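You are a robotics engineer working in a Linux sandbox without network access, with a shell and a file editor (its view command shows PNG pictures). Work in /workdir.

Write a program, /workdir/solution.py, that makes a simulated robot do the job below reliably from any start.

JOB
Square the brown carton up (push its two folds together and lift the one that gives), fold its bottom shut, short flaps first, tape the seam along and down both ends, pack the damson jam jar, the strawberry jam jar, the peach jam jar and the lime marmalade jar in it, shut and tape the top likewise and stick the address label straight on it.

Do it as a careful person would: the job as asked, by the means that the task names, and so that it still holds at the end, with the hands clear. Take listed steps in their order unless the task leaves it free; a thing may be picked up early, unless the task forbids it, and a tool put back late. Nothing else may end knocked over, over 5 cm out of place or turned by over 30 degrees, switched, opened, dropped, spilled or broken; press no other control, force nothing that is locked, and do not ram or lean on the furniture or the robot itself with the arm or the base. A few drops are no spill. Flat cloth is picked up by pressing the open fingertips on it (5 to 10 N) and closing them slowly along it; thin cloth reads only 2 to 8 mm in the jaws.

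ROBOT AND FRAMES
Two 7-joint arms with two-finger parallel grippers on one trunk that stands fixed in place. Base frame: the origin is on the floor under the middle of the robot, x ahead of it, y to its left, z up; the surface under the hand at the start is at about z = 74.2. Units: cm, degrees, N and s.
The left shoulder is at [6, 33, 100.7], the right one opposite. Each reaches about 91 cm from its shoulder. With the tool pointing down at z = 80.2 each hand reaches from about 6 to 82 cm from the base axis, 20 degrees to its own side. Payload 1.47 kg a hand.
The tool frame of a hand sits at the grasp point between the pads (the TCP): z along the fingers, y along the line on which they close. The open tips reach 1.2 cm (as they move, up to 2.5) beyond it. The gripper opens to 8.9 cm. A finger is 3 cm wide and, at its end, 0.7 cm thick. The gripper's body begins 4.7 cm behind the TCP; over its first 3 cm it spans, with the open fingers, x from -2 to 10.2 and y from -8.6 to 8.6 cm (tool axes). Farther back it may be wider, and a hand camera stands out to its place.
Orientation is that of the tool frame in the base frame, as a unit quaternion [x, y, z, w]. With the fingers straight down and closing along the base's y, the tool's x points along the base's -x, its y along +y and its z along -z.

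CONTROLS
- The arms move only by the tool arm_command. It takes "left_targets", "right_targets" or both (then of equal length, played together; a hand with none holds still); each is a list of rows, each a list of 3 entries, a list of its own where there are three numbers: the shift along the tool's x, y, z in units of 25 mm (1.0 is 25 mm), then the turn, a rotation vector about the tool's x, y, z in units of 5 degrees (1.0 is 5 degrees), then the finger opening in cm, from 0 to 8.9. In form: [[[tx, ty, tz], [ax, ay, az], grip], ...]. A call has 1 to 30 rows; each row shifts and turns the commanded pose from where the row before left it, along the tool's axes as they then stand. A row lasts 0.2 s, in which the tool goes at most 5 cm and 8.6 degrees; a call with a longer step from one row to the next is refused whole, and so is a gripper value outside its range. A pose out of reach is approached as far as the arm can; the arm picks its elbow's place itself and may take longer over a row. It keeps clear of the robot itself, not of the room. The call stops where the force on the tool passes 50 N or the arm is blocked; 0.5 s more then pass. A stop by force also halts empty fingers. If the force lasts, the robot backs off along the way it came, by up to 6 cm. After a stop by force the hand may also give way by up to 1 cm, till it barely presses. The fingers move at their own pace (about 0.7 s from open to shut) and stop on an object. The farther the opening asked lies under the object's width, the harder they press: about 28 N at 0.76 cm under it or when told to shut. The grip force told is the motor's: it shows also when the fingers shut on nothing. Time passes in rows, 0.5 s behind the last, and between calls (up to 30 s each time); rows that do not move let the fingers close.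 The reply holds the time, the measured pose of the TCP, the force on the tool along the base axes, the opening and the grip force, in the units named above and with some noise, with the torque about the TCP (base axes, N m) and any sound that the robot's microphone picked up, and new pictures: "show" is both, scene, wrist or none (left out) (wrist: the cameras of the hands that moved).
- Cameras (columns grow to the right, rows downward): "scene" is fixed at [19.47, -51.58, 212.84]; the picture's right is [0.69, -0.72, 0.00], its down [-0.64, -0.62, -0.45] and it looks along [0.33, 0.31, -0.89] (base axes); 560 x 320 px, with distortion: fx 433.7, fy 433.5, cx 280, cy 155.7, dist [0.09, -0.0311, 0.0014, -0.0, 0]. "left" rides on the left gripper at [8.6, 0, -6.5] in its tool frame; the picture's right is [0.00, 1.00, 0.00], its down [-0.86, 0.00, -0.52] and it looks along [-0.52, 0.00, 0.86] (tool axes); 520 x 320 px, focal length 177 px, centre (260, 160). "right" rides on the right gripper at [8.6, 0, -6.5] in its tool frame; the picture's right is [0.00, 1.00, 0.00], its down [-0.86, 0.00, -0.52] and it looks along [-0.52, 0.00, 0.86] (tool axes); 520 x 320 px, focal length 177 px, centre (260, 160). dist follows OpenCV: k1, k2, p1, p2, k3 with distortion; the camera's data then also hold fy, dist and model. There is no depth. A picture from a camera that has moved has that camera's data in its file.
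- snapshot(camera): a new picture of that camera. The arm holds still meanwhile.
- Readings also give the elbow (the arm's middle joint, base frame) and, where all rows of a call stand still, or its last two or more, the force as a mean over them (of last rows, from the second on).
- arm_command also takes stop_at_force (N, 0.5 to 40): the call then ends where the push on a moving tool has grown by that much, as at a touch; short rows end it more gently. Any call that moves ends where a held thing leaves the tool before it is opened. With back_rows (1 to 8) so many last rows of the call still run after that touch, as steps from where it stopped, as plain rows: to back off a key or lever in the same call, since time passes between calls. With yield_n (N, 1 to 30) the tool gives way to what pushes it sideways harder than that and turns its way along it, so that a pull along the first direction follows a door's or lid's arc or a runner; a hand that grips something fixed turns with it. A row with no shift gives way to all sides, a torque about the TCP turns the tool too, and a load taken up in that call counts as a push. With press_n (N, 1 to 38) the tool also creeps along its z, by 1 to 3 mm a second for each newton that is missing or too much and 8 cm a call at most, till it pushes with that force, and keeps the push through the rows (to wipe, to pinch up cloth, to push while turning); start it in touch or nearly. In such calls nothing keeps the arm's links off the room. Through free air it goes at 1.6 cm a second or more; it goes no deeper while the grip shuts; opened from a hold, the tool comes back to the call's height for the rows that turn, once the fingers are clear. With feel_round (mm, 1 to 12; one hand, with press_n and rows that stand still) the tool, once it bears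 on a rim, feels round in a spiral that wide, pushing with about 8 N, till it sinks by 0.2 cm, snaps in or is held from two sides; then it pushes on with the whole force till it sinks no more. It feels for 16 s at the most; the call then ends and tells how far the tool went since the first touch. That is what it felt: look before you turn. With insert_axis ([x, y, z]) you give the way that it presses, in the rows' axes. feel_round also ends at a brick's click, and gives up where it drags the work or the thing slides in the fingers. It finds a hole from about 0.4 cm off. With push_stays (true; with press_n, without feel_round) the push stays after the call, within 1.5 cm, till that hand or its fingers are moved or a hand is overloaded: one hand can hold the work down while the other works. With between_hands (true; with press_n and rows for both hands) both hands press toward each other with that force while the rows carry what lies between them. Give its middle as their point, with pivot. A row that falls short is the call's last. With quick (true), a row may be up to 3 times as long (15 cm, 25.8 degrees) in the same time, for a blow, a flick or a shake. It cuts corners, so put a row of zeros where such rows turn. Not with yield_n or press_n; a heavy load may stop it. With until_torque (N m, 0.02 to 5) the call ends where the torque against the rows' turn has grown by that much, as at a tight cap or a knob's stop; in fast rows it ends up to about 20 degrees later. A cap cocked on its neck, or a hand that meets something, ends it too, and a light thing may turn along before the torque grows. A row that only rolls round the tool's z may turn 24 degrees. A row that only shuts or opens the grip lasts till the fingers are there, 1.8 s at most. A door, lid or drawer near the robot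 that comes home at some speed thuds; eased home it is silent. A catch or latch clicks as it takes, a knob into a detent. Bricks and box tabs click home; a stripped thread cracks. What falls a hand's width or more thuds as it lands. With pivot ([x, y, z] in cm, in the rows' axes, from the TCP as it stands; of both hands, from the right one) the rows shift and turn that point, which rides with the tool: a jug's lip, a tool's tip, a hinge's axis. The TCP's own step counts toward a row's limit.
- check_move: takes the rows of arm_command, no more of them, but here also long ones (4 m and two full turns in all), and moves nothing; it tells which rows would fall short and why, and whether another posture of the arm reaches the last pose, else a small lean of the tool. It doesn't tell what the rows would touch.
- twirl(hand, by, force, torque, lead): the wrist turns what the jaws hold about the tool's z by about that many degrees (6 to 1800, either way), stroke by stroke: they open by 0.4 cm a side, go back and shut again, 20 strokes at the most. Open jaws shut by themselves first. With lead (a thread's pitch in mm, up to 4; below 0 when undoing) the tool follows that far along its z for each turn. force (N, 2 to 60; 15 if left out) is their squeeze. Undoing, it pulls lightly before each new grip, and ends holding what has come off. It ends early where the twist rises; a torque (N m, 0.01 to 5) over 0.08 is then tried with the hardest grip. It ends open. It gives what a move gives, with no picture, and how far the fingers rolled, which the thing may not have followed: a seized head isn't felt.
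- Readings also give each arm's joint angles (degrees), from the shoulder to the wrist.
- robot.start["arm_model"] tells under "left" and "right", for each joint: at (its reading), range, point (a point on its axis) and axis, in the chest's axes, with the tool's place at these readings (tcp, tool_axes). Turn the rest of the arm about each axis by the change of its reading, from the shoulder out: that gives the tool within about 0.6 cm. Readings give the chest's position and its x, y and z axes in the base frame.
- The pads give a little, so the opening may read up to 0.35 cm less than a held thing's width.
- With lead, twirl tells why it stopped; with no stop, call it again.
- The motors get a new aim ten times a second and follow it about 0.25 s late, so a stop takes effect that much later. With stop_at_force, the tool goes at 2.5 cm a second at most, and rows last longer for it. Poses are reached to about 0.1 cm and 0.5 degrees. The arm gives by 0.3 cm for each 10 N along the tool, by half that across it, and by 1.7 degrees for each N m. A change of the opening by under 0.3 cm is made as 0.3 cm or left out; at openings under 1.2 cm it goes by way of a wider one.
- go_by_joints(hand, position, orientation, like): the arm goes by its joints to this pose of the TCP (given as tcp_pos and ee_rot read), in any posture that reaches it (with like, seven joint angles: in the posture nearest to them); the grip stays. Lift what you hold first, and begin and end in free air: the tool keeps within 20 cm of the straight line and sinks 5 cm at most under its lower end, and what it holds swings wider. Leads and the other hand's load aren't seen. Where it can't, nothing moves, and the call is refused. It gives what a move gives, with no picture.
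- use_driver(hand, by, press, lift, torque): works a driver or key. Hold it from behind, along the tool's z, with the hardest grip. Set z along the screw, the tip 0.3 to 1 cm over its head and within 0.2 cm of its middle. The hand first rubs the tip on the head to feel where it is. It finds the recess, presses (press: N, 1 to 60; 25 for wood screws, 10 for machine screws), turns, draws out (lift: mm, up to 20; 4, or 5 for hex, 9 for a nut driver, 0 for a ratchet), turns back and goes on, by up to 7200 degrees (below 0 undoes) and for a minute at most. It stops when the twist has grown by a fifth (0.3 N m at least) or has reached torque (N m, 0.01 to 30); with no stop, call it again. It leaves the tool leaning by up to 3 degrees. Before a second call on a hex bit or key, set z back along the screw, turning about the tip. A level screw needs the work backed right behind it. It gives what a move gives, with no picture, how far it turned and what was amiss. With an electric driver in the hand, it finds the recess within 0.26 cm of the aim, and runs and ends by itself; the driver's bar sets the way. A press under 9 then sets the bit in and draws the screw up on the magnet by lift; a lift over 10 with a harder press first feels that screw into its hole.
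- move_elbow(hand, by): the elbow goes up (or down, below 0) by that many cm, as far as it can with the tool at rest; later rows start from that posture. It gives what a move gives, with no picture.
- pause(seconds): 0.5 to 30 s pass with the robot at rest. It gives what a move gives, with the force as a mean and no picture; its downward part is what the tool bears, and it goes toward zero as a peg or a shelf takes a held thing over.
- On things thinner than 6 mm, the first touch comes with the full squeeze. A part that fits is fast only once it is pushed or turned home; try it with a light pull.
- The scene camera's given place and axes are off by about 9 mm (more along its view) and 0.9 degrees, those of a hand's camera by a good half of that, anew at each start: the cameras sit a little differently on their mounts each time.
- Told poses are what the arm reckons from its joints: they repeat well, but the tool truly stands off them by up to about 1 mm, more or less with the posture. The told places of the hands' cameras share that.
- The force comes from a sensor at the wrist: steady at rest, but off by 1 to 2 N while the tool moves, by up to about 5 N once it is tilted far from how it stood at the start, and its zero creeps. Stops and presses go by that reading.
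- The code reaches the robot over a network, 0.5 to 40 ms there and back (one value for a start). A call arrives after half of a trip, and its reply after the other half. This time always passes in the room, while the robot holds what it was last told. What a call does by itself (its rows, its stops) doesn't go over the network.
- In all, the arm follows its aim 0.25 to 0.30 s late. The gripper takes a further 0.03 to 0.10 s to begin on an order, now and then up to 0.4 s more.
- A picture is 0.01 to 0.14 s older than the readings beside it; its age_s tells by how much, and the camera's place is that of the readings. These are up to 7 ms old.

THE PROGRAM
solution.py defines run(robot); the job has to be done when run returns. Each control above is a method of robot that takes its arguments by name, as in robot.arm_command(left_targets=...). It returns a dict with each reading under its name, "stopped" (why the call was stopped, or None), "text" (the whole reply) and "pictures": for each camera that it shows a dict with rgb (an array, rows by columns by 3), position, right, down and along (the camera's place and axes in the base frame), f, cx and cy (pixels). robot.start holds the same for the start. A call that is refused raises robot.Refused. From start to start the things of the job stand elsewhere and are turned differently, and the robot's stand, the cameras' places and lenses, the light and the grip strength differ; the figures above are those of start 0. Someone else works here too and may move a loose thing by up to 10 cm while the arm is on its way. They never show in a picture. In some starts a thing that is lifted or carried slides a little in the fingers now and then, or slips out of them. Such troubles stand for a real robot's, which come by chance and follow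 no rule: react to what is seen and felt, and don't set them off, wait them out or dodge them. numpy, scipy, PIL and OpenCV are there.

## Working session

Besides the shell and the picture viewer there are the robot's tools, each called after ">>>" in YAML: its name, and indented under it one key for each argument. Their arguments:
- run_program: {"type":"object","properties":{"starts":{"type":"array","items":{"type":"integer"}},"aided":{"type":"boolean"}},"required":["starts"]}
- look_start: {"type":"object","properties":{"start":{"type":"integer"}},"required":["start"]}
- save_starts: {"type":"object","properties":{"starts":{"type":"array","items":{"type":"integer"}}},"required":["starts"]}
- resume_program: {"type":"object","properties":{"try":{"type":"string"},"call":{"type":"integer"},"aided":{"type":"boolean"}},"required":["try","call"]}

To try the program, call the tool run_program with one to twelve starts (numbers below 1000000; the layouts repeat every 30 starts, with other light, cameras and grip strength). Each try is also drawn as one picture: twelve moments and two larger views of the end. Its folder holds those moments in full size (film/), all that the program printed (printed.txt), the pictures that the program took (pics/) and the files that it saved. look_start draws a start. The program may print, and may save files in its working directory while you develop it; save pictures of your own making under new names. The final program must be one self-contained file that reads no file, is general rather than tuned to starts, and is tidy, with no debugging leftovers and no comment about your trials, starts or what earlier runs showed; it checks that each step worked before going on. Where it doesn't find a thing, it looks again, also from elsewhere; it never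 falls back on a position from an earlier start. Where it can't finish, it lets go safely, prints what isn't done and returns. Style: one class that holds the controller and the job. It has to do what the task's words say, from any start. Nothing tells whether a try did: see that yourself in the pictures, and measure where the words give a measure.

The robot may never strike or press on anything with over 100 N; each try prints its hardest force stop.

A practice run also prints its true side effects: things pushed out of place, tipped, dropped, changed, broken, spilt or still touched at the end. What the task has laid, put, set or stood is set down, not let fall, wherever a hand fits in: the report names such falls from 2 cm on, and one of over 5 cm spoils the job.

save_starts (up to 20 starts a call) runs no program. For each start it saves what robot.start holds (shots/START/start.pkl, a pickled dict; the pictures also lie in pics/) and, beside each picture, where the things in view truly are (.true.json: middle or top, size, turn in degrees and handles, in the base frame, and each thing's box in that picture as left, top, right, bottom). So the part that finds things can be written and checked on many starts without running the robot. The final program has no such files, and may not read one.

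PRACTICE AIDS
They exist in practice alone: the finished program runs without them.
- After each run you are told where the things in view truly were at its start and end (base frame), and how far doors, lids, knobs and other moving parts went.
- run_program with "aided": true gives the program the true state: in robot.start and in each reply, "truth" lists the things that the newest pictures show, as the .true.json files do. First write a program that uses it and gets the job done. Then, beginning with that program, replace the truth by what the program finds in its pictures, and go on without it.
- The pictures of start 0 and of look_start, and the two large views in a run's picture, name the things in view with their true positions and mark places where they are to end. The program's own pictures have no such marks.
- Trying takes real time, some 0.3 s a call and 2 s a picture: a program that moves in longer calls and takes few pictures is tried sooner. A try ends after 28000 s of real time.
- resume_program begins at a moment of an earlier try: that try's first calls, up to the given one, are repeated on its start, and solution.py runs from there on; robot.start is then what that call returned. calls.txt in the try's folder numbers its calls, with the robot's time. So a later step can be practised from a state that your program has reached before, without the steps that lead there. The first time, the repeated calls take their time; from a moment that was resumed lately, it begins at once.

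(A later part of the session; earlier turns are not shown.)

>>> run_program:
  starts: [323,324,325,326,327,328,329,330,331,332,333,334]

```text
start 323: the program ran to its end; ended at 1110 s after 598 calls; force stops 0; side effects: none; picture: runs/112_start323/film.png
truly, at the start (base frame, cm): brown carton middle [59.8, -12.6, 74.4], turned -109.0 degrees; damson jam jar middle [52.1, 20.0, 77.1], turned 113.0 degrees; brown carton inside top [56.1, -11.3, 81.5], turned -109.0 degrees; strawberry jam jar middle [60.2, 9.1, 77.1], turned -101.0 degrees; peach jam jar middle [50.4, 8.8, 77.1], turned -55.0 degrees; lime marmalade jar middle [63.7, 23.5, 77.1], turned 173.0 degrees; address label middle [71.0, 13.0, 81.5], turned -90.0 degrees; brown carton back bottom flap middle [47.5, -23.2, 75.3], turned to 0.0 degrees (shut 90.0, open 0.0); brown carton front bottom flap middle [52.1, -9.9, 74.4], turned to 0.0 degrees (shut 90.0, open 0.0); brown carton left bottom flap middle [53.5, -7.2, 75.0], turned to 0.0 degrees (shut 90.0, open 0.0); brown carton back wall middle [55.2, -25.8, 75.3], turned to 178.0 degrees (shut 90.0, open 0.0); brown carton left wall middle [60.8, -9.7, 75.0], turned to 2.0 degrees (shut 90.0, open 0.0); brown carton back top flap middle [62.9, -28.5, 75.3], turned to 0.0 degrees (shut 90.0, open 0.0); brown carton left top flap middle [68.1, -12.3, 75.0], turned to 0.0 degrees (shut 90.0, open 0.0); brown carton front top flap middle [67.5, -15.2, 74.4], turned to 0.0 degrees (shut 90.0, open 0.0); label feeder middle [73.6, 13.0, 77.7], turned -90.0 degrees
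truly, at the end (base frame, cm): brown carton middle [65.1, -12.2, 78.9], turned -37.0 degrees; address label middle [60.7, -18.0, 83.7], turned -126.0 degrees; brown carton back top flap middle [58.8, -20.9, 83.5], turned to 90.0 degrees (shut 90.0, open 0.0); brown carton back wall middle [56.6, -23.8, 78.9], turned to 90.8 degrees (shut 90.0, open 0.0); brown carton left top flap middle [55.6, -14.0, 83.1], turned to 89.7 degrees (shut 90.0, open 0.0); brown carton right top flap middle [66.2, -21.9, 83.1], turned to 89.7 degrees (shut 90.0, open 0.0); brown carton front top flap middle [63.0, -15.0, 83.5], turned to 90.0 degrees (shut 90.0, open 0.0); brown carton left wall middle [52.7, -11.9, 78.9], turned to 89.2 degrees (shut 90.0, open 0.0); brown carton right wall middle [69.0, -24.1, 78.9], turned to 89.2 degrees (shut 90.0, open 0.0); red tape gun middle [62.8, -51.3, 76.9], turned -3.0 degrees
truly, parts that move: brown carton back bottom flap turns from 90 (shut) to 0 (open) degrees: 0 at the start, -0.5 to 90.3 on the way, 90 at the end; brown carton front bottom flap turns from 90 (shut) to 0 (open) degrees: 0 at the start, -0.1 to 90.3 on the way, 90 at the end; brown carton left bottom flap turns from 90 (shut) to 0 (open) degrees: 0 at the start, 0 to 102.7 on the way, 89.7 at the end; brown carton back wall turns from 90 (shut) to 0 (open) degrees: 178 at the start, 45.1 to 178 on the way, 90.8 at the end; brown carton left wall turns from 90 (shut) to 0 (open) degrees: 2 at the start, 2 to 134.9 on the way, 89.2 at the end; brown carton back top flap turns from 90 (shut) to 0 (open) degrees: 0 at the start, -61 to 90.3 on the way, 90 at the end; brown carton left top flap turns from 90 (shut) to 0 (open) degrees: 0 at the start, -2 to 90 on the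 way, 89.7 at the end; brown carton front top flap turns from 90 (shut) to 0 (open) degrees: 0 at the start, -62.7 to 90.3 on the way, 90 at the end

start 324: the program ran to its end; ended at 1109 s after 576 calls; force stops 0; side effects: none; picture: runs/112_start324/film.png
truly, at the start (base frame, cm): damson jam jar middle [54.4, 28.8, 77.1], turned -106.0 degrees; brown carton inside top [58.3, -6.9, 81.5], turned -84.0 degrees; strawberry jam jar middle [51.2, 10.3, 77.2], turned -150.0 degrees; peach jam jar middle [64.7, 31.6, 77.1], turned -54.0 degrees; lime marmalade jar middle [64.0, 13.5, 77.1], turned -90.0 degrees; address label middle [76.0, 18.0, 81.5], turned -90.0 degrees; brown carton front bottom flap middle [54.2, -7.3, 74.4], turned to 0.0 degrees (shut 90.0, open 0.0); brown carton left bottom flap middle [54.3, -4.2, 75.0], turned to 0.0 degrees (shut 90.0, open 0.0); brown carton back bottom flap middle [55.5, -21.2, 75.3], turned to 0.0 degrees (shut 90.0, open 0.0); brown carton left wall middle [62.0, -3.5, 75.0], turned to 2.0 degrees (shut 90.0, open 0.0); brown carton back wall middle [63.6, -20.4, 75.3], turned to 178.0 degrees (shut 90.0, open 0.0); brown carton left top flap middle [69.7, -2.7, 75.0], turned to 0.0 degrees (shut 90.0, open 0.0); brown carton front top flap middle [70.4, -5.7, 74.4], turned to 0.0 degrees (shut 90.0, open 0.0); brown carton back top flap middle [71.7, -19.6, 75.3], turned to 0.0 degrees (shut 90.0, open 0.0)
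truly, at the end (base frame, cm): brown carton middle [64.4, -11.0, 78.9], turned -39.0 degrees; address label middle [59.5, -16.6, 83.7], turned -129.0 degrees; brown carton back top flap middle [57.8, -19.6, 83.5], turned to 90.0 degrees (shut 90.0, open 0.0); brown carton back wall middle [55.5, -22.4, 78.9], turned to 90.9 degrees (shut 90.0, open 0.0); brown carton right top flap middle [65.1, -20.9, 83.1], turned to 89.7 degrees (shut 90.0, open 0.0); brown carton left top flap middle [54.8, -12.5, 83.1], turned to 89.7 degrees (shut 90.0, open 0.0); brown carton front top flap middle [62.1, -13.8, 83.5], turned to 90.0 degrees (shut 90.0, open 0.0); brown carton right wall middle [67.9, -23.1, 78.9], turned to 89.1 degrees (shut 90.0, open 0.0); brown carton left wall middle [52.0, -10.3, 78.9], turned to 89.1 degrees (shut 90.0, open 0.0)
truly, parts that move: brown carton front bottom flap turns from 90 (shut) to 0 (open) degrees: 0 at the start, -0.1 to 90.3 on the way, 90 at the end; brown carton left bottom flap turns from 90 (shut) to 0 (open) degrees: 0 at the start, 0 to 102.1 on the way, 89.7 at the end; brown carton back bottom flap turns from 90 (shut) to 0 (open) degrees: 0 at the start, -1.7 to 90.3 on the way, 90 at the end; brown carton left wall turns from 90 (shut) to 0 (open) degrees: 2 at the start, 2 to 135 on the way, 89.1 at the end; brown carton back wall turns from 90 (shut) to 0 (open) degrees: 178 at the start, 45 to 178 on the way, 90.9 at the end; brown carton left top flap turns from 90 (shut) to 0 (open) degrees: 0 at the start, -2.9 to 90 on the way, 89.7 at the end; brown carton front top flap turns from 90 (shut) to 0 (open) degrees: 0 at the start, -62.7 to 90.3 on the way, 90 at the end; brown carton back top flap turns from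 90 (shut) to 0 (open) degrees: 0 at the start, -59.9 to 90.3 on the way, 90 at the end

start 325: the program ran to its end; ended at 1116 s after 599 calls; force stops 0; side effects: none; picture: runs/112_start325/film.png
truly, at the start (base frame, cm): damson jam jar middle [54.3, 12.7, 77.1], turned -138.0 degrees; brown carton inside top [60.0, -6.3, 81.5], turned -106.0 degrees; strawberry jam jar middle [66.8, 30.8, 77.1], turned -143.0 degrees; peach jam jar middle [55.2, 21.5, 77.1], turned -79.0 degrees; lime marmalade jar middle [63.9, 15.2, 77.1], turned -143.0 degrees; address label middle [75.0, 19.0, 81.5], turned -90.0 degrees; brown carton back bottom flap middle [52.2, -18.7, 75.3], turned to 0.0 degrees (shut 90.0, open 0.0); brown carton front bottom flap middle [56.0, -5.2, 74.4], turned to 0.0 degrees (shut 90.0, open 0.0); brown carton back wall middle [60.1, -20.9, 75.3], turned to 178.0 degrees (shut 90.0, open 0.0); brown carton left bottom flap middle [57.2, -2.4, 75.0], turned to 0.0 degrees (shut 90.0, open 0.0); brown carton left wall middle [64.6, -4.5, 75.0], turned to 2.0 degrees (shut 90.0, open 0.0); brown carton back top flap middle [67.9, -23.0, 75.3], turned to 0.0 degrees (shut 90.0, open 0.0); brown carton front top flap middle [71.7, -9.6, 74.4], turned to 0.0 degrees (shut 90.0, open 0.0); brown carton left top flap middle [72.1, -6.6, 75.0], turned to 0.0 degrees (shut 90.0, open 0.0)
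truly, at the end (base frame, cm): brown carton middle [65.4, -11.4, 78.9], turned -37.0 degrees; address label middle [60.9, -17.2, 83.7], turned -128.0 degrees; brown carton back top flap middle [58.9, -20.0, 83.5], turned to 90.0 degrees (shut 90.0, open 0.0); brown carton back wall middle [56.7, -22.8, 78.9], turned to 90.5 degrees (shut 90.0, open 0.0); brown carton left top flap middle [55.8, -13.1, 83.1], turned to 89.7 degrees (shut 90.0, open 0.0); brown carton right top flap middle [66.3, -21.1, 83.1], turned to 89.7 degrees (shut 90.0, open 0.0); brown carton front top flap middle [63.2, -14.2, 83.5], turned to 90.0 degrees (shut 90.0, open 0.0); brown carton left wall middle [52.9, -10.9, 78.9], turned to 89.5 degrees (shut 90.0, open 0.0)
truly, parts that move: brown carton back bottom flap turns from 90 (shut) to 0 (open) degrees: 0 at the start, 0 to 90.4 on the way, 90 at the end; brown carton front bottom flap turns from 90 (shut) to 0 (open) degrees: 0 at the start, 0 to 90.3 on the way, 90 at the end; brown carton back wall turns from 90 (shut) to 0 (open) degrees: 178 at the start, 45.3 to 178 on the way, 90.5 at the end; brown carton left bottom flap turns from 90 (shut) to 0 (open) degrees: 0 at the start, 0 to 102.2 on the way, 89.7 at the end; brown carton left wall turns from 90 (shut) to 0 (open) degrees: 2 at the start, 2 to 134.7 on the way, 89.5 at the end; brown carton back top flap turns from 90 (shut) to 0 (open) degrees: 0 at the start, -60.2 to 90.3 on the way, 90 at the end; brown carton front top flap turns from 90 (shut) to 0 (open) degrees: 0 at the start, -62.5 to 90.3 on the way, 90 at the end; brown carton left top flap turns from 90 (shut) to 0 (open) degrees: 0 at the start, -2.4 to 90 on the way, 89.7 at the end

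start 326: the program ran to its end; ended at 1094 s after 564 calls; force stops 0; side effects: none; picture: runs/112_start326/film.png
truly, at the start (base frame, cm): brown carton middle [65.0, -11.0, 74.4], turned -90.0 degrees; damson jam jar middle [53.5, 23.1, 77.1], turned -109.0 degrees; brown carton inside top [61.0, -11.0, 81.5], turned -90.0 degrees; strawberry jam jar middle [66.5, 17.0, 77.1], turned 94.0 degrees; peach jam jar middle [69.4, 24.0, 77.1], turned -108.0 degrees; lime marmalade jar middle [55.0, 6.7, 77.1], turned -114.0 degrees; address label middle [76.0, 13.0, 81.5], turned -90.0 degrees; brown carton back bottom flap middle [56.9, -25.0, 75.3], turned to 0.0 degrees (shut 90.0, open 0.0); brown carton front bottom flap middle [56.9, -11.0, 74.4], turned to 0.0 degrees (shut 90.0, open 0.0); brown carton left bottom flap middle [57.3, -8.0, 75.0], turned to 0.0 degrees (shut 90.0, open 0.0); brown carton back wall middle [65.0, -25.0, 75.3], turned to 178.0 degrees (shut 90.0, open 0.0); brown carton left wall middle [65.0, -8.0, 75.0], turned to 2.0 degrees (shut 90.0, open 0.0); brown carton left top flap middle [72.7, -8.0, 75.0], turned to 0.0 degrees (shut 90.0, open 0.0); brown carton back top flap middle [73.1, -25.0, 75.3], turned to 0.0 degrees (shut 90.0, open 0.0); brown carton front top flap middle [73.1, -11.0, 74.4], turned to 0.0 degrees (shut 90.0, open 0.0)
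truly, at the end (base frame, cm): brown carton middle [65.1, -12.0, 78.9], turned -37.0 degrees; address label middle [60.7, -17.8, 83.7], turned -126.0 degrees; brown carton back top flap middle [58.9, -20.8, 83.5], turned to 89.9 degrees (shut 90.0, open 0.0); brown carton back wall middle [56.8, -23.7, 78.9], turned to 91.4 degrees (shut 90.0, open 0.0); brown carton left top flap middle [55.7, -13.8, 83.1], turned to 89.7 degrees (shut 90.0, open 0.0); brown carton right top flap middle [66.2, -21.9, 83.1], turned to 89.7 degrees (shut 90.0, open 0.0); brown carton front top flap middle [63.0, -14.8, 83.5], turned to 90.0 degrees (shut 90.0, open 0.0); brown carton left wall middle [52.8, -11.8, 78.9], turned to 88.6 degrees (shut 90.0, open 0.0)
truly, parts that move: brown carton back bottom flap turns from 90 (shut) to 0 (open) degrees: 0 at the start, 0 to 90.3 on the way, 90 at the end; brown carton front bottom flap turns from 90 (shut) to 0 (open) degrees: 0 at the start, -0.1 to 90.3 on the way, 90 at the end; brown carton left bottom flap turns from 90 (shut) to 0 (open) degrees: 0 at the start, 0 to 101.9 on the way, 89.7 at the end; brown carton back wall turns from 90 (shut) to 0 (open) degrees: 178 at the start, 45.3 to 178 on the way, 91.4 at the end; brown carton left wall turns from 90 (shut) to 0 (open) degrees: 2 at the start, 2 to 134.7 on the way, 88.6 at the end; brown carton left top flap turns from 90 (shut) to 0 (open) degrees: 0 at the start, -3.5 to 90 on the way, 89.7 at the end; brown carton back top flap turns from 90 (shut) to 0 (open) degrees: 0 at the start, -59.4 to 90.3 on the way, 89.9 at the end; brown carton front top flap turns from 90 (shut) to 0 (open) degrees: 0 at the start, -62.7 to 90.4 on the way, 90 at the end

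start 327: the program ran to its end; ended at 1148 s after 609 calls; force stops 0; side effects: none; picture: runs/112_start327/film.png
truly, at the start (base frame, cm): damson jam jar middle [66.8, 30.6, 77.1], turned 35.0 degrees; brown carton inside top [60.3, -8.9, 81.5], turned -88.0 degrees; strawberry jam jar middle [54.2, 24.4, 77.1], turned 105.0 degrees; peach jam jar middle [66.3, 16.6, 77.1], turned 141.0 degrees; lime marmalade jar middle [58.2, 16.0, 77.1], turned 169.0 degrees; address label middle [76.0, 18.0, 81.5], turned -90.0 degrees; brown carton left bottom flap middle [56.5, -6.0, 75.0], turned to 0.0 degrees (shut 90.0, open 0.0); brown carton front bottom flap middle [56.2, -9.0, 74.4], turned to 0.0 degrees (shut 90.0, open 0.0); brown carton back bottom flap middle [56.6, -23.0, 75.3], turned to 0.0 degrees (shut 90.0, open 0.0); brown carton left wall middle [64.2, -5.7, 75.0], turned to 2.0 degrees (shut 90.0, open 0.0); brown carton back wall middle [64.7, -22.7, 75.3], turned to 178.0 degrees (shut 90.0, open 0.0); brown carton left top flap middle [71.9, -5.5, 75.0], turned to 0.0 degrees (shut 90.0, open 0.0); brown carton front top flap middle [72.4, -8.5, 74.4], turned to 0.0 degrees (shut 90.0, open 0.0); brown carton back top flap middle [72.8, -22.5, 75.3], turned to 0.0 degrees (shut 90.0, open 0.0)
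truly, at the end (base frame, cm): brown carton middle [65.1, -10.6, 78.9], turned -37.0 degrees; address label middle [60.4, -16.2, 83.7], turned -127.0 degrees; brown carton back top flap middle [58.8, -19.3, 83.5], turned to 90.0 degrees (shut 90.0, open 0.0); brown carton back wall middle [56.6, -22.2, 78.9], turned to 91.2 degrees (shut 90.0, open 0.0); brown carton right top flap middle [66.1, -20.5, 83.1], turned to 89.7 degrees (shut 90.0, open 0.0); brown carton left top flap middle [55.7, -12.3, 83.1], turned to 89.7 degrees (shut 90.0, open 0.0); brown carton front top flap middle [63.0, -13.4, 83.5], turned to 90.0 degrees (shut 90.0, open 0.0); brown carton right wall middle [69.0, -22.6, 78.9], turned to 88.8 degrees (shut 90.0, open 0.0); brown carton left wall middle [52.8, -10.2, 78.9], turned to 88.8 degrees (shut 90.0, open 0.0)
truly, parts that move: brown carton left bottom flap turns from 90 (shut) to 0 (open) degrees: 0 at the start, 0 to 104.1 on the way, 89.7 at the end; brown carton front bottom flap turns from 90 (shut) to 0 (open) degrees: 0 at the start, -0.1 to 90.3 on the way, 90 at the end; brown carton back bottom flap turns from 90 (shut) to 0 (open) degrees: 0 at the start, 0 to 90.3 on the way, 90 at the end; brown carton left wall turns from 90 (shut) to 0 (open) degrees: 2 at the start, 2 to 134.8 on the way, 88.8 at the end; brown carton back wall turns from 90 (shut) to 0 (open) degrees: 178 at the start, 45.2 to 178 on the way, 91.2 at the end; brown carton left top flap turns from 90 (shut) to 0 (open) degrees: 0 at the start, -4.5 to 90 on the way, 89.7 at the end; brown carton front top flap turns from 90 (shut) to 0 (open) degrees: 0 at the start, -62.9 to 90.3 on the way, 90 at the end; brown carton back top flap turns from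 90 (shut) to 0 (open) degrees: 0 at the start, -60.8 to 90.3 on the way, 90 at the end

start 328: the program ran to its end; ended at 1205 s after 638 calls; force stops 0; side effects: none; picture: runs/112_start328/film.png
truly, at the start (base frame, cm): brown carton middle [66.8, -31.1, 74.4], turned -98.0 degrees; damson jam jar middle [59.6, -5.8, 77.1], turned 28.0 degrees; brown carton inside top [62.8, -30.6, 81.5], turned -98.0 degrees; strawberry jam jar middle [58.4, 11.2, 77.1], turned -7.0 degrees; peach jam jar middle [68.8, 10.1, 77.1], turned -137.0 degrees; lime marmalade jar middle [67.8, -8.7, 77.1], turned -176.0 degrees; address label middle [79.4, -0.8, 81.5], turned -87.0 degrees; brown carton left bottom flap middle [59.5, -27.1, 75.0], turned to 0.0 degrees (shut 90.0, open 0.0); brown carton front bottom flap middle [58.7, -30.0, 74.4], turned to 0.0 degrees (shut 90.0, open 0.0); brown carton back bottom flap middle [56.8, -43.9, 75.3], turned to 0.0 degrees (shut 90.0, open 0.0); brown carton left wall middle [67.2, -28.1, 75.0], turned to 2.0 degrees (shut 90.0, open 0.0); brown carton back wall middle [64.8, -45.0, 75.3], turned to 178.0 degrees (shut 90.0, open 0.0)
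truly, at the end (base frame, cm): brown carton middle [69.1, -20.8, 78.9], turned -46.0 degrees; address label middle [63.9, -25.7, 83.7], turned -136.0 degrees; brown carton back top flap middle [61.5, -28.4, 83.5], turned to 90.0 degrees (shut 90.0, open 0.0); brown carton left top flap middle [59.5, -21.0, 83.1], turned to 89.7 degrees (shut 90.0, open 0.0); brown carton back wall middle [58.9, -30.9, 78.9], turned to 91.1 degrees (shut 90.0, open 0.0); brown carton right top flap middle [68.6, -30.6, 83.1], turned to 89.7 degrees (shut 90.0, open 0.0); brown carton front top flap middle [66.5, -23.2, 83.5], turned to 90.0 degrees (shut 90.0, open 0.0); brown carton left wall middle [57.0, -18.5, 78.9], turned to 88.9 degrees (shut 90.0, open 0.0)
truly, parts that move: brown carton left bottom flap turns from 90 (shut) to 0 (open) degrees: 0 at the start, 0 to 100.5 on the way, 89.7 at the end; brown carton front bottom flap turns from 90 (shut) to 0 (open) degrees: 0 at the start, -0.4 to 90.3 on the way, 90 at the end; brown carton back bottom flap turns from 90 (shut) to 0 (open) degrees: 0 at the start, 0 to 90.3 on the way, 90 at the end; brown carton left wall turns from 90 (shut) to 0 (open) degrees: 2 at the start, 2 to 135 on the way, 88.9 at the end; brown carton back wall turns from 90 (shut) to 0 (open) degrees: 178 at the start, 45 to 178 on the way, 91.1 at the end; brown carton left top flap turns from 90 (shut) to 0 (open) degrees: 0 at the start, -2.3 to 90 on the way, 89.7 at the end; brown carton front top flap turns from 90 (shut) to 0 (open) degrees: 0 at the start, -63 to 90.3 on the way, 90 at the end; brown carton back top flap turns from 90 (shut) to 0 (open) degrees: 0 at the start, -60.2 to 90.3 on the way, 90 at the end

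start 329: the program ran to its end; ended at 1119 s after 597 calls; force stops 0; side effects: none; picture: runs/112_start329/film.png
truly, at the start (base frame, cm): brown carton middle [55.5, -25.9, 74.4], turned -71.0 degrees; damson jam jar middle [49.4, 6.7, 77.1], turned 110.0 degrees; brown carton inside top [51.8, -27.2, 81.5], turned -71.0 degrees; strawberry jam jar middle [42.0, 2.2, 77.1], turned 86.0 degrees; peach jam jar middle [63.7, 17.0, 77.1], turned -143.0 degrees; lime marmalade jar middle [50.9, -1.8, 77.1], turned -91.0 degrees; address label middle [64.7, 4.3, 81.5], turned -82.0 degrees; brown carton left wall middle [54.5, -23.0, 75.0], turned to 2.0 degrees (shut 90.0, open 0.0); brown carton left bottom flap middle [47.2, -25.5, 75.0], turned to 0.0 degrees (shut 90.0, open 0.0); brown carton front bottom flap middle [47.8, -28.5, 74.4], turned to 0.0 degrees (shut 90.0, open 0.0); brown carton left top flap middle [61.9, -20.5, 75.0], turned to 0.0 degrees (shut 90.0, open 0.0); brown carton back wall middle [60.0, -39.1, 75.3], turned to 178.0 degrees (shut 90.0, open 0.0); brown carton front top flap middle [63.2, -23.3, 74.4], turned to 0.0 degrees (shut 90.0, open 0.0); brown carton back bottom flap middle [52.3, -41.8, 75.3], turned to 0.0 degrees (shut 90.0, open 0.0); brown carton back top flap middle [67.7, -36.5, 75.3], turned to 0.0 degrees (shut 90.0, open 0.0); carton leaflet middle [86.4, -48.0, 87.3], turned -90.0 degrees
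truly, at the end (base frame, cm): brown carton middle [64.6, -14.7, 78.9], turned -41.0 degrees; address label middle [59.9, -20.2, 83.7], turned -131.0 degrees; brown carton back top flap middle [57.7, -23.0, 83.5], turned to 90.0 degrees (shut 90.0, open 0.0); brown carton back wall middle [55.4, -25.7, 78.9], turned to 90.7 degrees (shut 90.0, open 0.0); brown carton left top flap middle [55.0, -15.8, 83.1], turned to 89.7 degrees (shut 90.0, open 0.0); brown carton front top flap middle [62.3, -17.4, 83.5], turned to 90.0 degrees (shut 90.0, open 0.0); brown carton left wall middle [52.3, -13.5, 78.9], turned to 89.3 degrees (shut 90.0, open 0.0)
truly, parts that move: brown carton left wall turns from 90 (shut) to 0 (open) degrees: 2 at the start, 2 to 134.9 on the way, 89.3 at the end; brown carton left bottom flap turns from 90 (shut) to 0 (open) degrees: 0 at the start, 0 to 102.4 on the way, 89.7 at the end; brown carton front bottom flap turns from 90 (shut) to 0 (open) degrees: 0 at the start, -0.7 to 90.3 on the way, 90 at the end; brown carton left top flap turns from 90 (shut) to 0 (open) degrees: 0 at the start, -2.3 to 90 on the way, 89.7 at the end; brown carton back wall turns from 90 (shut) to 0 (open) degrees: 178 at the start, 45.1 to 178 on the way, 90.7 at the end; brown carton front top flap turns from 90 (shut) to 0 (open) degrees: 0 at the start, -63.1 to 90.4 on the way, 90 at the end; brown carton back bottom flap turns from 90 (shut) to 0 (open) degrees: 0 at the start, -0.1 to 90.3 on the way, 90 at the end; brown carton back top flap turns from 90 (shut) to 0 (open) degrees: 0 at the start, -59.4 to 90.3 on the way, 90 at the end

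start 330: the program ran to its end; ended at 1132 s after 602 calls; force stops 0; side effects: none; picture: runs/112_start330/film.png
truly, at the start (base frame, cm): brown carton middle [60.0, -11.0, 74.4], turned -90.0 degrees; damson jam jar middle [53.1, 16.0, 77.1], turned -117.0 degrees; brown carton inside top [56.0, -11.0, 81.5], turned -90.0 degrees; strawberry jam jar middle [47.0, 5.7, 77.2], turned 133.0 degrees; peach jam jar middle [49.5, 25.4, 77.1], turned 138.0 degrees; lime marmalade jar middle [63.3, 19.9, 77.1], turned 174.0 degrees; address label middle [71.0, 13.0, 81.5], turned -90.0 degrees; brown carton front bottom flap middle [51.9, -11.0, 74.4], turned to 0.0 degrees (shut 90.0, open 0.0); brown carton left bottom flap middle [52.3, -8.0, 75.0], turned to 0.0 degrees (shut 90.0, open 0.0); brown carton back bottom flap middle [51.9, -25.0, 75.3], turned to 0.0 degrees (shut 90.0, open 0.0); brown carton left wall middle [60.0, -8.0, 75.0], turned to 2.0 degrees (shut 90.0, open 0.0); brown carton back wall middle [60.0, -25.0, 75.3], turned to 178.0 degrees (shut 90.0, open 0.0); label feeder middle [73.6, 13.0, 77.7], turned -90.0 degrees; brown carton left top flap middle [67.7, -8.0, 75.0], turned to 0.0 degrees (shut 90.0, open 0.0); brown carton front top flap middle [68.1, -11.0, 74.4], turned to 0.0 degrees (shut 90.0, open 0.0); brown carton back top flap middle [68.1, -25.0, 75.3], turned to 0.0 degrees (shut 90.0, open 0.0)
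truly, at the end (base frame, cm): brown carton middle [65.4, -12.4, 78.9], turned -39.0 degrees; address label middle [60.5, -18.2, 83.7], turned -129.0 degrees; brown carton back top flap middle [58.8, -21.0, 83.5], turned to 90.0 degrees (shut 90.0, open 0.0); brown carton back wall middle [56.6, -23.8, 78.9], turned to 91.4 degrees (shut 90.0, open 0.0); brown carton left top flap middle [55.9, -13.9, 83.1], turned to 89.7 degrees (shut 90.0, open 0.0); brown carton right top flap middle [66.0, -22.3, 83.1], turned to 89.7 degrees (shut 90.0, open 0.0); brown carton front top flap middle [63.1, -15.2, 83.5], turned to 90.0 degrees (shut 90.0, open 0.0); brown carton left wall middle [53.0, -11.7, 78.9], turned to 88.6 degrees (shut 90.0, open 0.0); red tape gun middle [64.1, -48.2, 76.9], turned 4.0 degrees
truly, parts that move: brown carton front bottom flap turns from 90 (shut) to 0 (open) degrees: 0 at the start, 0 to 90.3 on the way, 90 at the end; brown carton left bottom flap turns from 90 (shut) to 0 (open) degrees: 0 at the start, 0 to 100.6 on the way, 89.7 at the end; brown carton back bottom flap turns from 90 (shut) to 0 (open) degrees: 0 at the start, -1.7 to 90.3 on the way, 90 at the end; brown carton left wall turns from 90 (shut) to 0 (open) degrees: 2 at the start, 2 to 134.8 on the way, 88.6 at the end; brown carton back wall turns from 90 (shut) to 0 (open) degrees: 178 at the start, 45.2 to 178 on the way, 91.4 at the end; brown carton left top flap turns from 90 (shut) to 0 (open) degrees: 0 at the start, -2.8 to 90 on the way, 89.7 at the end; brown carton front top flap turns from 90 (shut) to 0 (open) degrees: 0 at the start, -63.1 to 90.3 on the way, 90 at the end; brown carton back top flap turns from 90 (shut) to 0 (open) degrees: 0 at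 the start, -59.4 to 90.3 on the way, 90 at the end

start 331: the program ran to its end; ended at 1056 s after 544 calls; force stops 0; side effects: none; picture: runs/112_start331/film.png
truly, at the start (base frame, cm): brown carton middle [55.0, -16.0, 74.4], turned -90.0 degrees; damson jam jar middle [42.0, 15.0, 77.1], turned 100.0 degrees; brown carton inside top [51.0, -16.0, 81.5], turned -90.0 degrees; strawberry jam jar middle [50.8, 21.0, 77.1], turned 45.0 degrees; peach jam jar middle [43.5, 6.2, 77.1], turned -52.0 degrees; lime marmalade jar middle [57.2, 4.9, 77.1], turned -112.0 degrees; address label middle [66.0, 8.0, 81.5], turned -90.0 degrees; brown carton front bottom flap middle [46.9, -16.0, 74.4], turned to 0.0 degrees (shut 90.0, open 0.0); brown carton back bottom flap middle [46.9, -30.0, 75.3], turned to 0.0 degrees (shut 90.0, open 0.0); brown carton left bottom flap middle [47.3, -13.0, 75.0], turned to 0.0 degrees (shut 90.0, open 0.0); brown carton back wall middle [55.0, -30.0, 75.3], turned to 178.0 degrees (shut 90.0, open 0.0); brown carton left wall middle [55.0, -13.0, 75.0], turned to 2.0 degrees (shut 90.0, open 0.0); brown carton right bottom flap middle [47.2, -33.0, 74.6], turned to -0.0 degrees (shut 90.0, open 0.0); brown carton right wall middle [55.0, -33.0, 74.6], turned to 2.0 degrees (shut 90.0, open 0.0); brown carton left top flap middle [62.7, -13.0, 75.0], turned to 0.0 degrees (shut 90.0, open 0.0); brown carton front top flap middle [63.1, -16.0, 74.4], turned to 0.0 degrees (shut 90.0, open 0.0)
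truly, at the end (base frame, cm): brown carton middle [64.2, -10.6, 78.9], turned -37.0 degrees; address label middle [59.7, -16.4, 83.7], turned -127.0 degrees; brown carton back top flap middle [58.0, -19.4, 83.5], turned to 90.0 degrees (shut 90.0, open 0.0); brown carton back wall middle [55.9, -22.3, 78.9], turned to 91.6 degrees (shut 90.0, open 0.0); brown carton right top flap middle [65.3, -20.5, 83.1], turned to 89.7 degrees (shut 90.0, open 0.0); brown carton left top flap middle [54.8, -12.4, 83.1], turned to 89.7 degrees (shut 90.0, open 0.0); brown carton front top flap middle [62.1, -13.4, 83.5], turned to 90.0 degrees (shut 90.0, open 0.0); red tape gun middle [58.7, -53.4, 76.9], turned 4.0 degrees; brown carton right wall middle [68.2, -22.6, 78.9], turned to 88.4 degrees (shut 90.0, open 0.0); brown carton left wall middle [51.9, -10.3, 78.9], turned to 88.4 degrees (shut 90.0, open 0.0)
truly, parts that move: brown carton front bottom flap turns from 90 (shut) to 0 (open) degrees: 0 at the start, 0 to 90.3 on the way, 90 at the end; brown carton back bottom flap turns from 90 (shut) to 0 (open) degrees: 0 at the start, -2.2 to 90.3 on the way, 90 at the end; brown carton left bottom flap turns from 90 (shut) to 0 (open) degrees: 0 at the start, 0 to 103.9 on the way, 89.7 at the end; brown carton back wall turns from 90 (shut) to 0 (open) degrees: 178 at the start, 45 to 178 on the way, 91.6 at the end; brown carton left wall turns from 90 (shut) to 0 (open) degrees: 2 at the start, 2 to 135 on the way, 88.4 at the end; brown carton right bottom flap turns from 90 (shut) to 0 (open) degrees: -0 at the start, -0 to 105.6 on the way, 89.7 at the end; brown carton right wall turns from 90 (shut) to 0 (open) degrees: 2 at the start, 2 to 135 on the way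, 88.4 at the end; brown carton left top flap turns from 90 (shut) to 0 (open) degrees: 0 at the start, -2.8 to 90.6 on the way, 89.7 at the end

start 332: the program ran to its end; ended at 1068 s after 575 calls; force stops 0; side effects: none; picture: runs/112_start332/film.png
truly, at the start (base frame, cm): damson jam jar middle [56.5, 10.7, 77.1], turned 14.0 degrees; brown carton inside top [64.8, -12.7, 81.5], turned -97.0 degrees; strawberry jam jar middle [57.6, 2.0, 77.1], turned -173.0 degrees; peach jam jar middle [63.5, 21.4, 77.1], turned 78.0 degrees; lime marmalade jar middle [64.8, 1.8, 77.1], turned 9.0 degrees; address label middle [76.0, 8.0, 81.5], turned -90.0 degrees; brown carton front bottom flap middle [60.7, -12.3, 74.4], turned to 0.0 degrees (shut 90.0, open 0.0); brown carton left bottom flap middle [61.4, -9.3, 75.0], turned to 0.0 degrees (shut 90.0, open 0.0); brown carton back bottom flap middle [59.1, -26.2, 75.3], turned to 0.0 degrees (shut 90.0, open 0.0); brown carton left wall middle [69.1, -10.2, 75.0], turned to 2.0 degrees (shut 90.0, open 0.0); brown carton back wall middle [67.1, -27.1, 75.3], turned to 178.0 degrees (shut 90.0, open 0.0); brown carton left top flap middle [76.8, -11.1, 75.0], turned to 0.0 degrees (shut 90.0, open 0.0); brown carton front top flap middle [76.8, -14.1, 74.4], turned to 0.0 degrees (shut 90.0, open 0.0); brown carton back top flap middle [75.2, -28.0, 75.3], turned to 0.0 degrees (shut 90.0, open 0.0); label feeder middle [78.6, 8.0, 77.7], turned -90.0 degrees
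truly, at the end (base frame, cm): brown carton middle [66.2, -17.0, 78.9], turned -44.0 degrees; address label middle [60.8, -22.1, 83.7], turned -133.0 degrees; brown carton back top flap middle [58.9, -25.0, 83.5], turned to 90.0 degrees (shut 90.0, open 0.0); brown carton left top flap middle [56.5, -17.7, 83.1], turned to 89.7 degrees (shut 90.0, open 0.0); brown carton back wall middle [56.4, -27.6, 78.9], turned to 91.0 degrees (shut 90.0, open 0.0); brown carton right top flap middle [66.0, -26.9, 83.1], turned to 89.7 degrees (shut 90.0, open 0.0); brown carton front top flap middle [63.7, -19.6, 83.5], turned to 90.0 degrees (shut 90.0, open 0.0); brown carton left wall middle [53.9, -15.3, 78.9], turned to 89.0 degrees (shut 90.0, open 0.0)
truly, parts that move: brown carton front bottom flap turns from 90 (shut) to 0 (open) degrees: 0 at the start, -0.2 to 90.3 on the way, 90 at the end; brown carton left bottom flap turns from 90 (shut) to 0 (open) degrees: 0 at the start, 0 to 102.3 on the way, 89.7 at the end; brown carton back bottom flap turns from 90 (shut) to 0 (open) degrees: 0 at the start, -0.2 to 90.3 on the way, 90 at the end; brown carton left wall turns from 90 (shut) to 0 (open) degrees: 2 at the start, 2 to 135 on the way, 89 at the end; brown carton back wall turns from 90 (shut) to 0 (open) degrees: 178 at the start, 45 to 178 on the way, 91 at the end; brown carton left top flap turns from 90 (shut) to 0 (open) degrees: 0 at the start, -4 to 90 on the way, 89.7 at the end; brown carton front top flap turns from 90 (shut) to 0 (open) degrees: 0 at the start, -62.7 to 90.3 on the way, 90 at the end; brown carton back top flap turns from 90 (shut) to 0 (open) degrees: 0 at the start, -61.9 to 90.3 on the way, 90 at the end

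start 333: the program ran to its end; ended at 1071 s after 559 calls; force stops 0; side effects: none; picture: runs/112_start333/film.png
truly, at the start (base frame, cm): brown carton middle [65.1, -14.5, 74.4], turned -72.0 degrees; damson jam jar middle [44.9, 10.2, 77.1], turned -85.0 degrees; brown carton inside top [61.3, -15.7, 81.5], turned -72.0 degrees; strawberry jam jar middle [56.1, 5.8, 77.1], turned 152.0 degrees; peach jam jar middle [57.3, 18.6, 77.1], turned 33.0 degrees; lime marmalade jar middle [47.4, 21.1, 77.1], turned 178.0 degrees; address label middle [68.4, 7.0, 81.5], turned -92.0 degrees; brown carton back bottom flap middle [61.6, -30.3, 75.3], turned to 0.0 degrees (shut 90.0, open 0.0); brown carton back wall middle [69.3, -27.9, 75.3], turned to 178.0 degrees (shut 90.0, open 0.0); brown carton front bottom flap middle [57.4, -17.0, 74.4], turned to 0.0 degrees (shut 90.0, open 0.0); brown carton left bottom flap middle [56.8, -14.0, 75.0], turned to 0.0 degrees (shut 90.0, open 0.0); brown carton back top flap middle [77.1, -25.4, 75.3], turned to 0.0 degrees (shut 90.0, open 0.0); brown carton left wall middle [64.2, -11.7, 75.0], turned to 2.0 degrees (shut 90.0, open 0.0); brown carton front top flap middle [72.9, -12.1, 74.4], turned to 0.0 degrees (shut 90.0, open 0.0); brown carton left top flap middle [71.6, -9.3, 75.0], turned to 0.0 degrees (shut 90.0, open 0.0); red tape gun middle [62.0, -56.2, 76.9], turned 10.0 degrees
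truly, at the end (base frame, cm): brown carton middle [65.7, -14.0, 78.9], turned -41.0 degrees; address label middle [60.9, -19.5, 83.7], turned -131.0 degrees; brown carton back top flap middle [58.8, -22.3, 83.5], turned to 90.0 degrees (shut 90.0, open 0.0); brown carton back wall middle [56.4, -25.0, 78.9], turned to 91.0 degrees (shut 90.0, open 0.0); brown carton left top flap middle [56.1, -15.1, 83.1], turned to 89.7 degrees (shut 90.0, open 0.0); brown carton right top flap middle [66.0, -23.8, 83.1], turned to 89.7 degrees (shut 90.0, open 0.0); brown carton front top flap middle [63.4, -16.7, 83.5], turned to 90.0 degrees (shut 90.0, open 0.0); brown carton left wall middle [53.4, -12.8, 78.9], turned to 89.0 degrees (shut 90.0, open 0.0)
truly, parts that move: brown carton back bottom flap turns from 90 (shut) to 0 (open) degrees: 0 at the start, -2.6 to 90.3 on the way, 90 at the end; brown carton back wall turns from 90 (shut) to 0 (open) degrees: 178 at the start, 45 to 178 on the way, 91 at the end; brown carton front bottom flap turns from 90 (shut) to 0 (open) degrees: 0 at the start, -0.2 to 90.3 on the way, 90 at the end; brown carton left bottom flap turns from 90 (shut) to 0 (open) degrees: 0 at the start, 0 to 104.5 on the way, 89.7 at the end; brown carton back top flap turns from 90 (shut) to 0 (open) degrees: 0 at the start, -61.2 to 90.3 on the way, 90 at the end; brown carton left wall turns from 90 (shut) to 0 (open) degrees: 2 at the start, 2 to 135 on the way, 89 at the end; brown carton front top flap turns from 90 (shut) to 0 (open) degrees: 0 at the start, -62.6 to 90.3 on the way, 90 at the end; brown carton left top flap turns from 90 (shut) to 0 (open) degrees: 0 at the start, -2.9 to 90 on the way, 89.7 at the end

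start 334: the program ran to its end; ended at 1138 s after 586 calls; force stops 0; side effects: none; picture: runs/112_start334/film.png
truly, at the start (base frame, cm): damson jam jar middle [53.7, 23.4, 77.1], turned 154.0 degrees; brown carton inside top [61.3, -15.1, 81.5], turned -75.0 degrees; strawberry jam jar middle [52.5, 13.9, 77.1], turned -89.0 degrees; peach jam jar middle [61.1, 10.5, 77.1], turned 37.0 degrees; lime marmalade jar middle [66.8, 24.0, 77.1], turned 21.0 degrees; address label middle [71.0, 13.0, 81.5], turned -90.0 degrees; brown carton left bottom flap middle [56.8, -13.1, 75.0], turned to 0.0 degrees (shut 90.0, open 0.0); brown carton front bottom flap middle [57.2, -16.1, 74.4], turned to 0.0 degrees (shut 90.0, open 0.0); brown carton back bottom flap middle [60.9, -29.6, 75.3], turned to 0.0 degrees (shut 90.0, open 0.0); brown carton left wall middle [64.3, -11.1, 75.0], turned to 2.0 degrees (shut 90.0, open 0.0); brown carton back wall middle [68.7, -27.5, 75.3], turned to 178.0 degrees (shut 90.0, open 0.0); brown carton right wall middle [69.5, -30.5, 74.6], turned to 2.0 degrees (shut 90.0, open 0.0); brown carton left top flap middle [71.8, -9.1, 75.0], turned to 0.0 degrees (shut 90.0, open 0.0); brown carton front top flap middle [72.9, -11.9, 74.4], turned to 0.0 degrees (shut 90.0, open 0.0); brown carton back top flap middle [76.6, -25.4, 75.3], turned to 0.0 degrees (shut 90.0, open 0.0); red tape gun middle [63.8, -51.1, 76.9], turned 6.0 degrees
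truly, at the end (base frame, cm): brown carton middle [65.1, -12.0, 78.9], turned -39.0 degrees; address label middle [60.2, -17.9, 83.7], turned -129.0 degrees; brown carton back top flap middle [58.4, -20.4, 83.5], turned to 90.0 degrees (shut 90.0, open 0.0); brown carton back wall middle [56.2, -23.2, 78.9], turned to 90.6 degrees (shut 90.0, open 0.0); brown carton right top flap middle [65.8, -21.8, 83.1], turned to 89.7 degrees (shut 90.0, open 0.0); brown carton left top flap middle [55.5, -13.4, 83.1], turned to 89.7 degrees (shut 90.0, open 0.0); brown carton front top flap middle [62.9, -14.7, 83.5], turned to 90.0 degrees (shut 90.0, open 0.0); brown carton right wall middle [68.5, -24.0, 78.9], turned to 89.4 degrees (shut 90.0, open 0.0); brown carton left wall middle [52.7, -11.2, 78.9], turned to 89.4 degrees (shut 90.0, open 0.0); red tape gun middle [64.1, -51.5, 76.9], turned 6.0 degrees
truly, parts that move: brown carton left bottom flap turns from 90 (shut) to 0 (open) degrees: 0 at the start, 0 to 104.1 on the way, 89.7 at the end; brown carton front bottom flap turns from 90 (shut) to 0 (open) degrees: 0 at the start, -0.1 to 90.3 on the way, 90 at the end; brown carton back bottom flap turns from 90 (shut) to 0 (open) degrees: 0 at the start, -1.6 to 90.4 on the way, 90 at the end; brown carton left wall turns from 90 (shut) to 0 (open) degrees: 2 at the start, 2 to 135 on the way, 89.4 at the end; brown carton back wall turns from 90 (shut) to 0 (open) degrees: 178 at the start, 45 to 178 on the way, 90.6 at the end; brown carton right wall turns from 90 (shut) to 0 (open) degrees: 2 at the start, 2 to 135 on the way, 89.4 at the end; brown carton left top flap turns from 90 (shut) to 0 (open) degrees: 0 at the start, -2.8 to 90 on the way, 89.7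 at the end; brown carton front top flap turns from 90 (shut) to 0 (open) degrees: 0 at the start, -62.7 to 90.3 on the way, 90 at the end
```

```bash
cd /workdir; for R in runs/112*; do echo "$R $(wc -c < $R/printed.txt)"; done; python3 dev/verify.py 112 0 6; cp v/a.png v/b.png; python3 dev/verify.py 112 6 6
```

```text
runs/112_start323 0
runs/112_start324 0
runs/112_start325 0
runs/112_start326 0
runs/112_start327 0
runs/112_start328 0
runs/112_start329 0
runs/112_start330 0
runs/112_start331 0
runs/112_start332 0
runs/112_start333 0
runs/112_start334 0
112_start323 2; 112_start324 2; 112_start325 2; 112_start326 2; 112_start327 2; 112_start328 2; 112_start329 2; 112_start330 2; 112_start331 2; 112_start332 2; 112_start333 2; 112_start334 2; 
```

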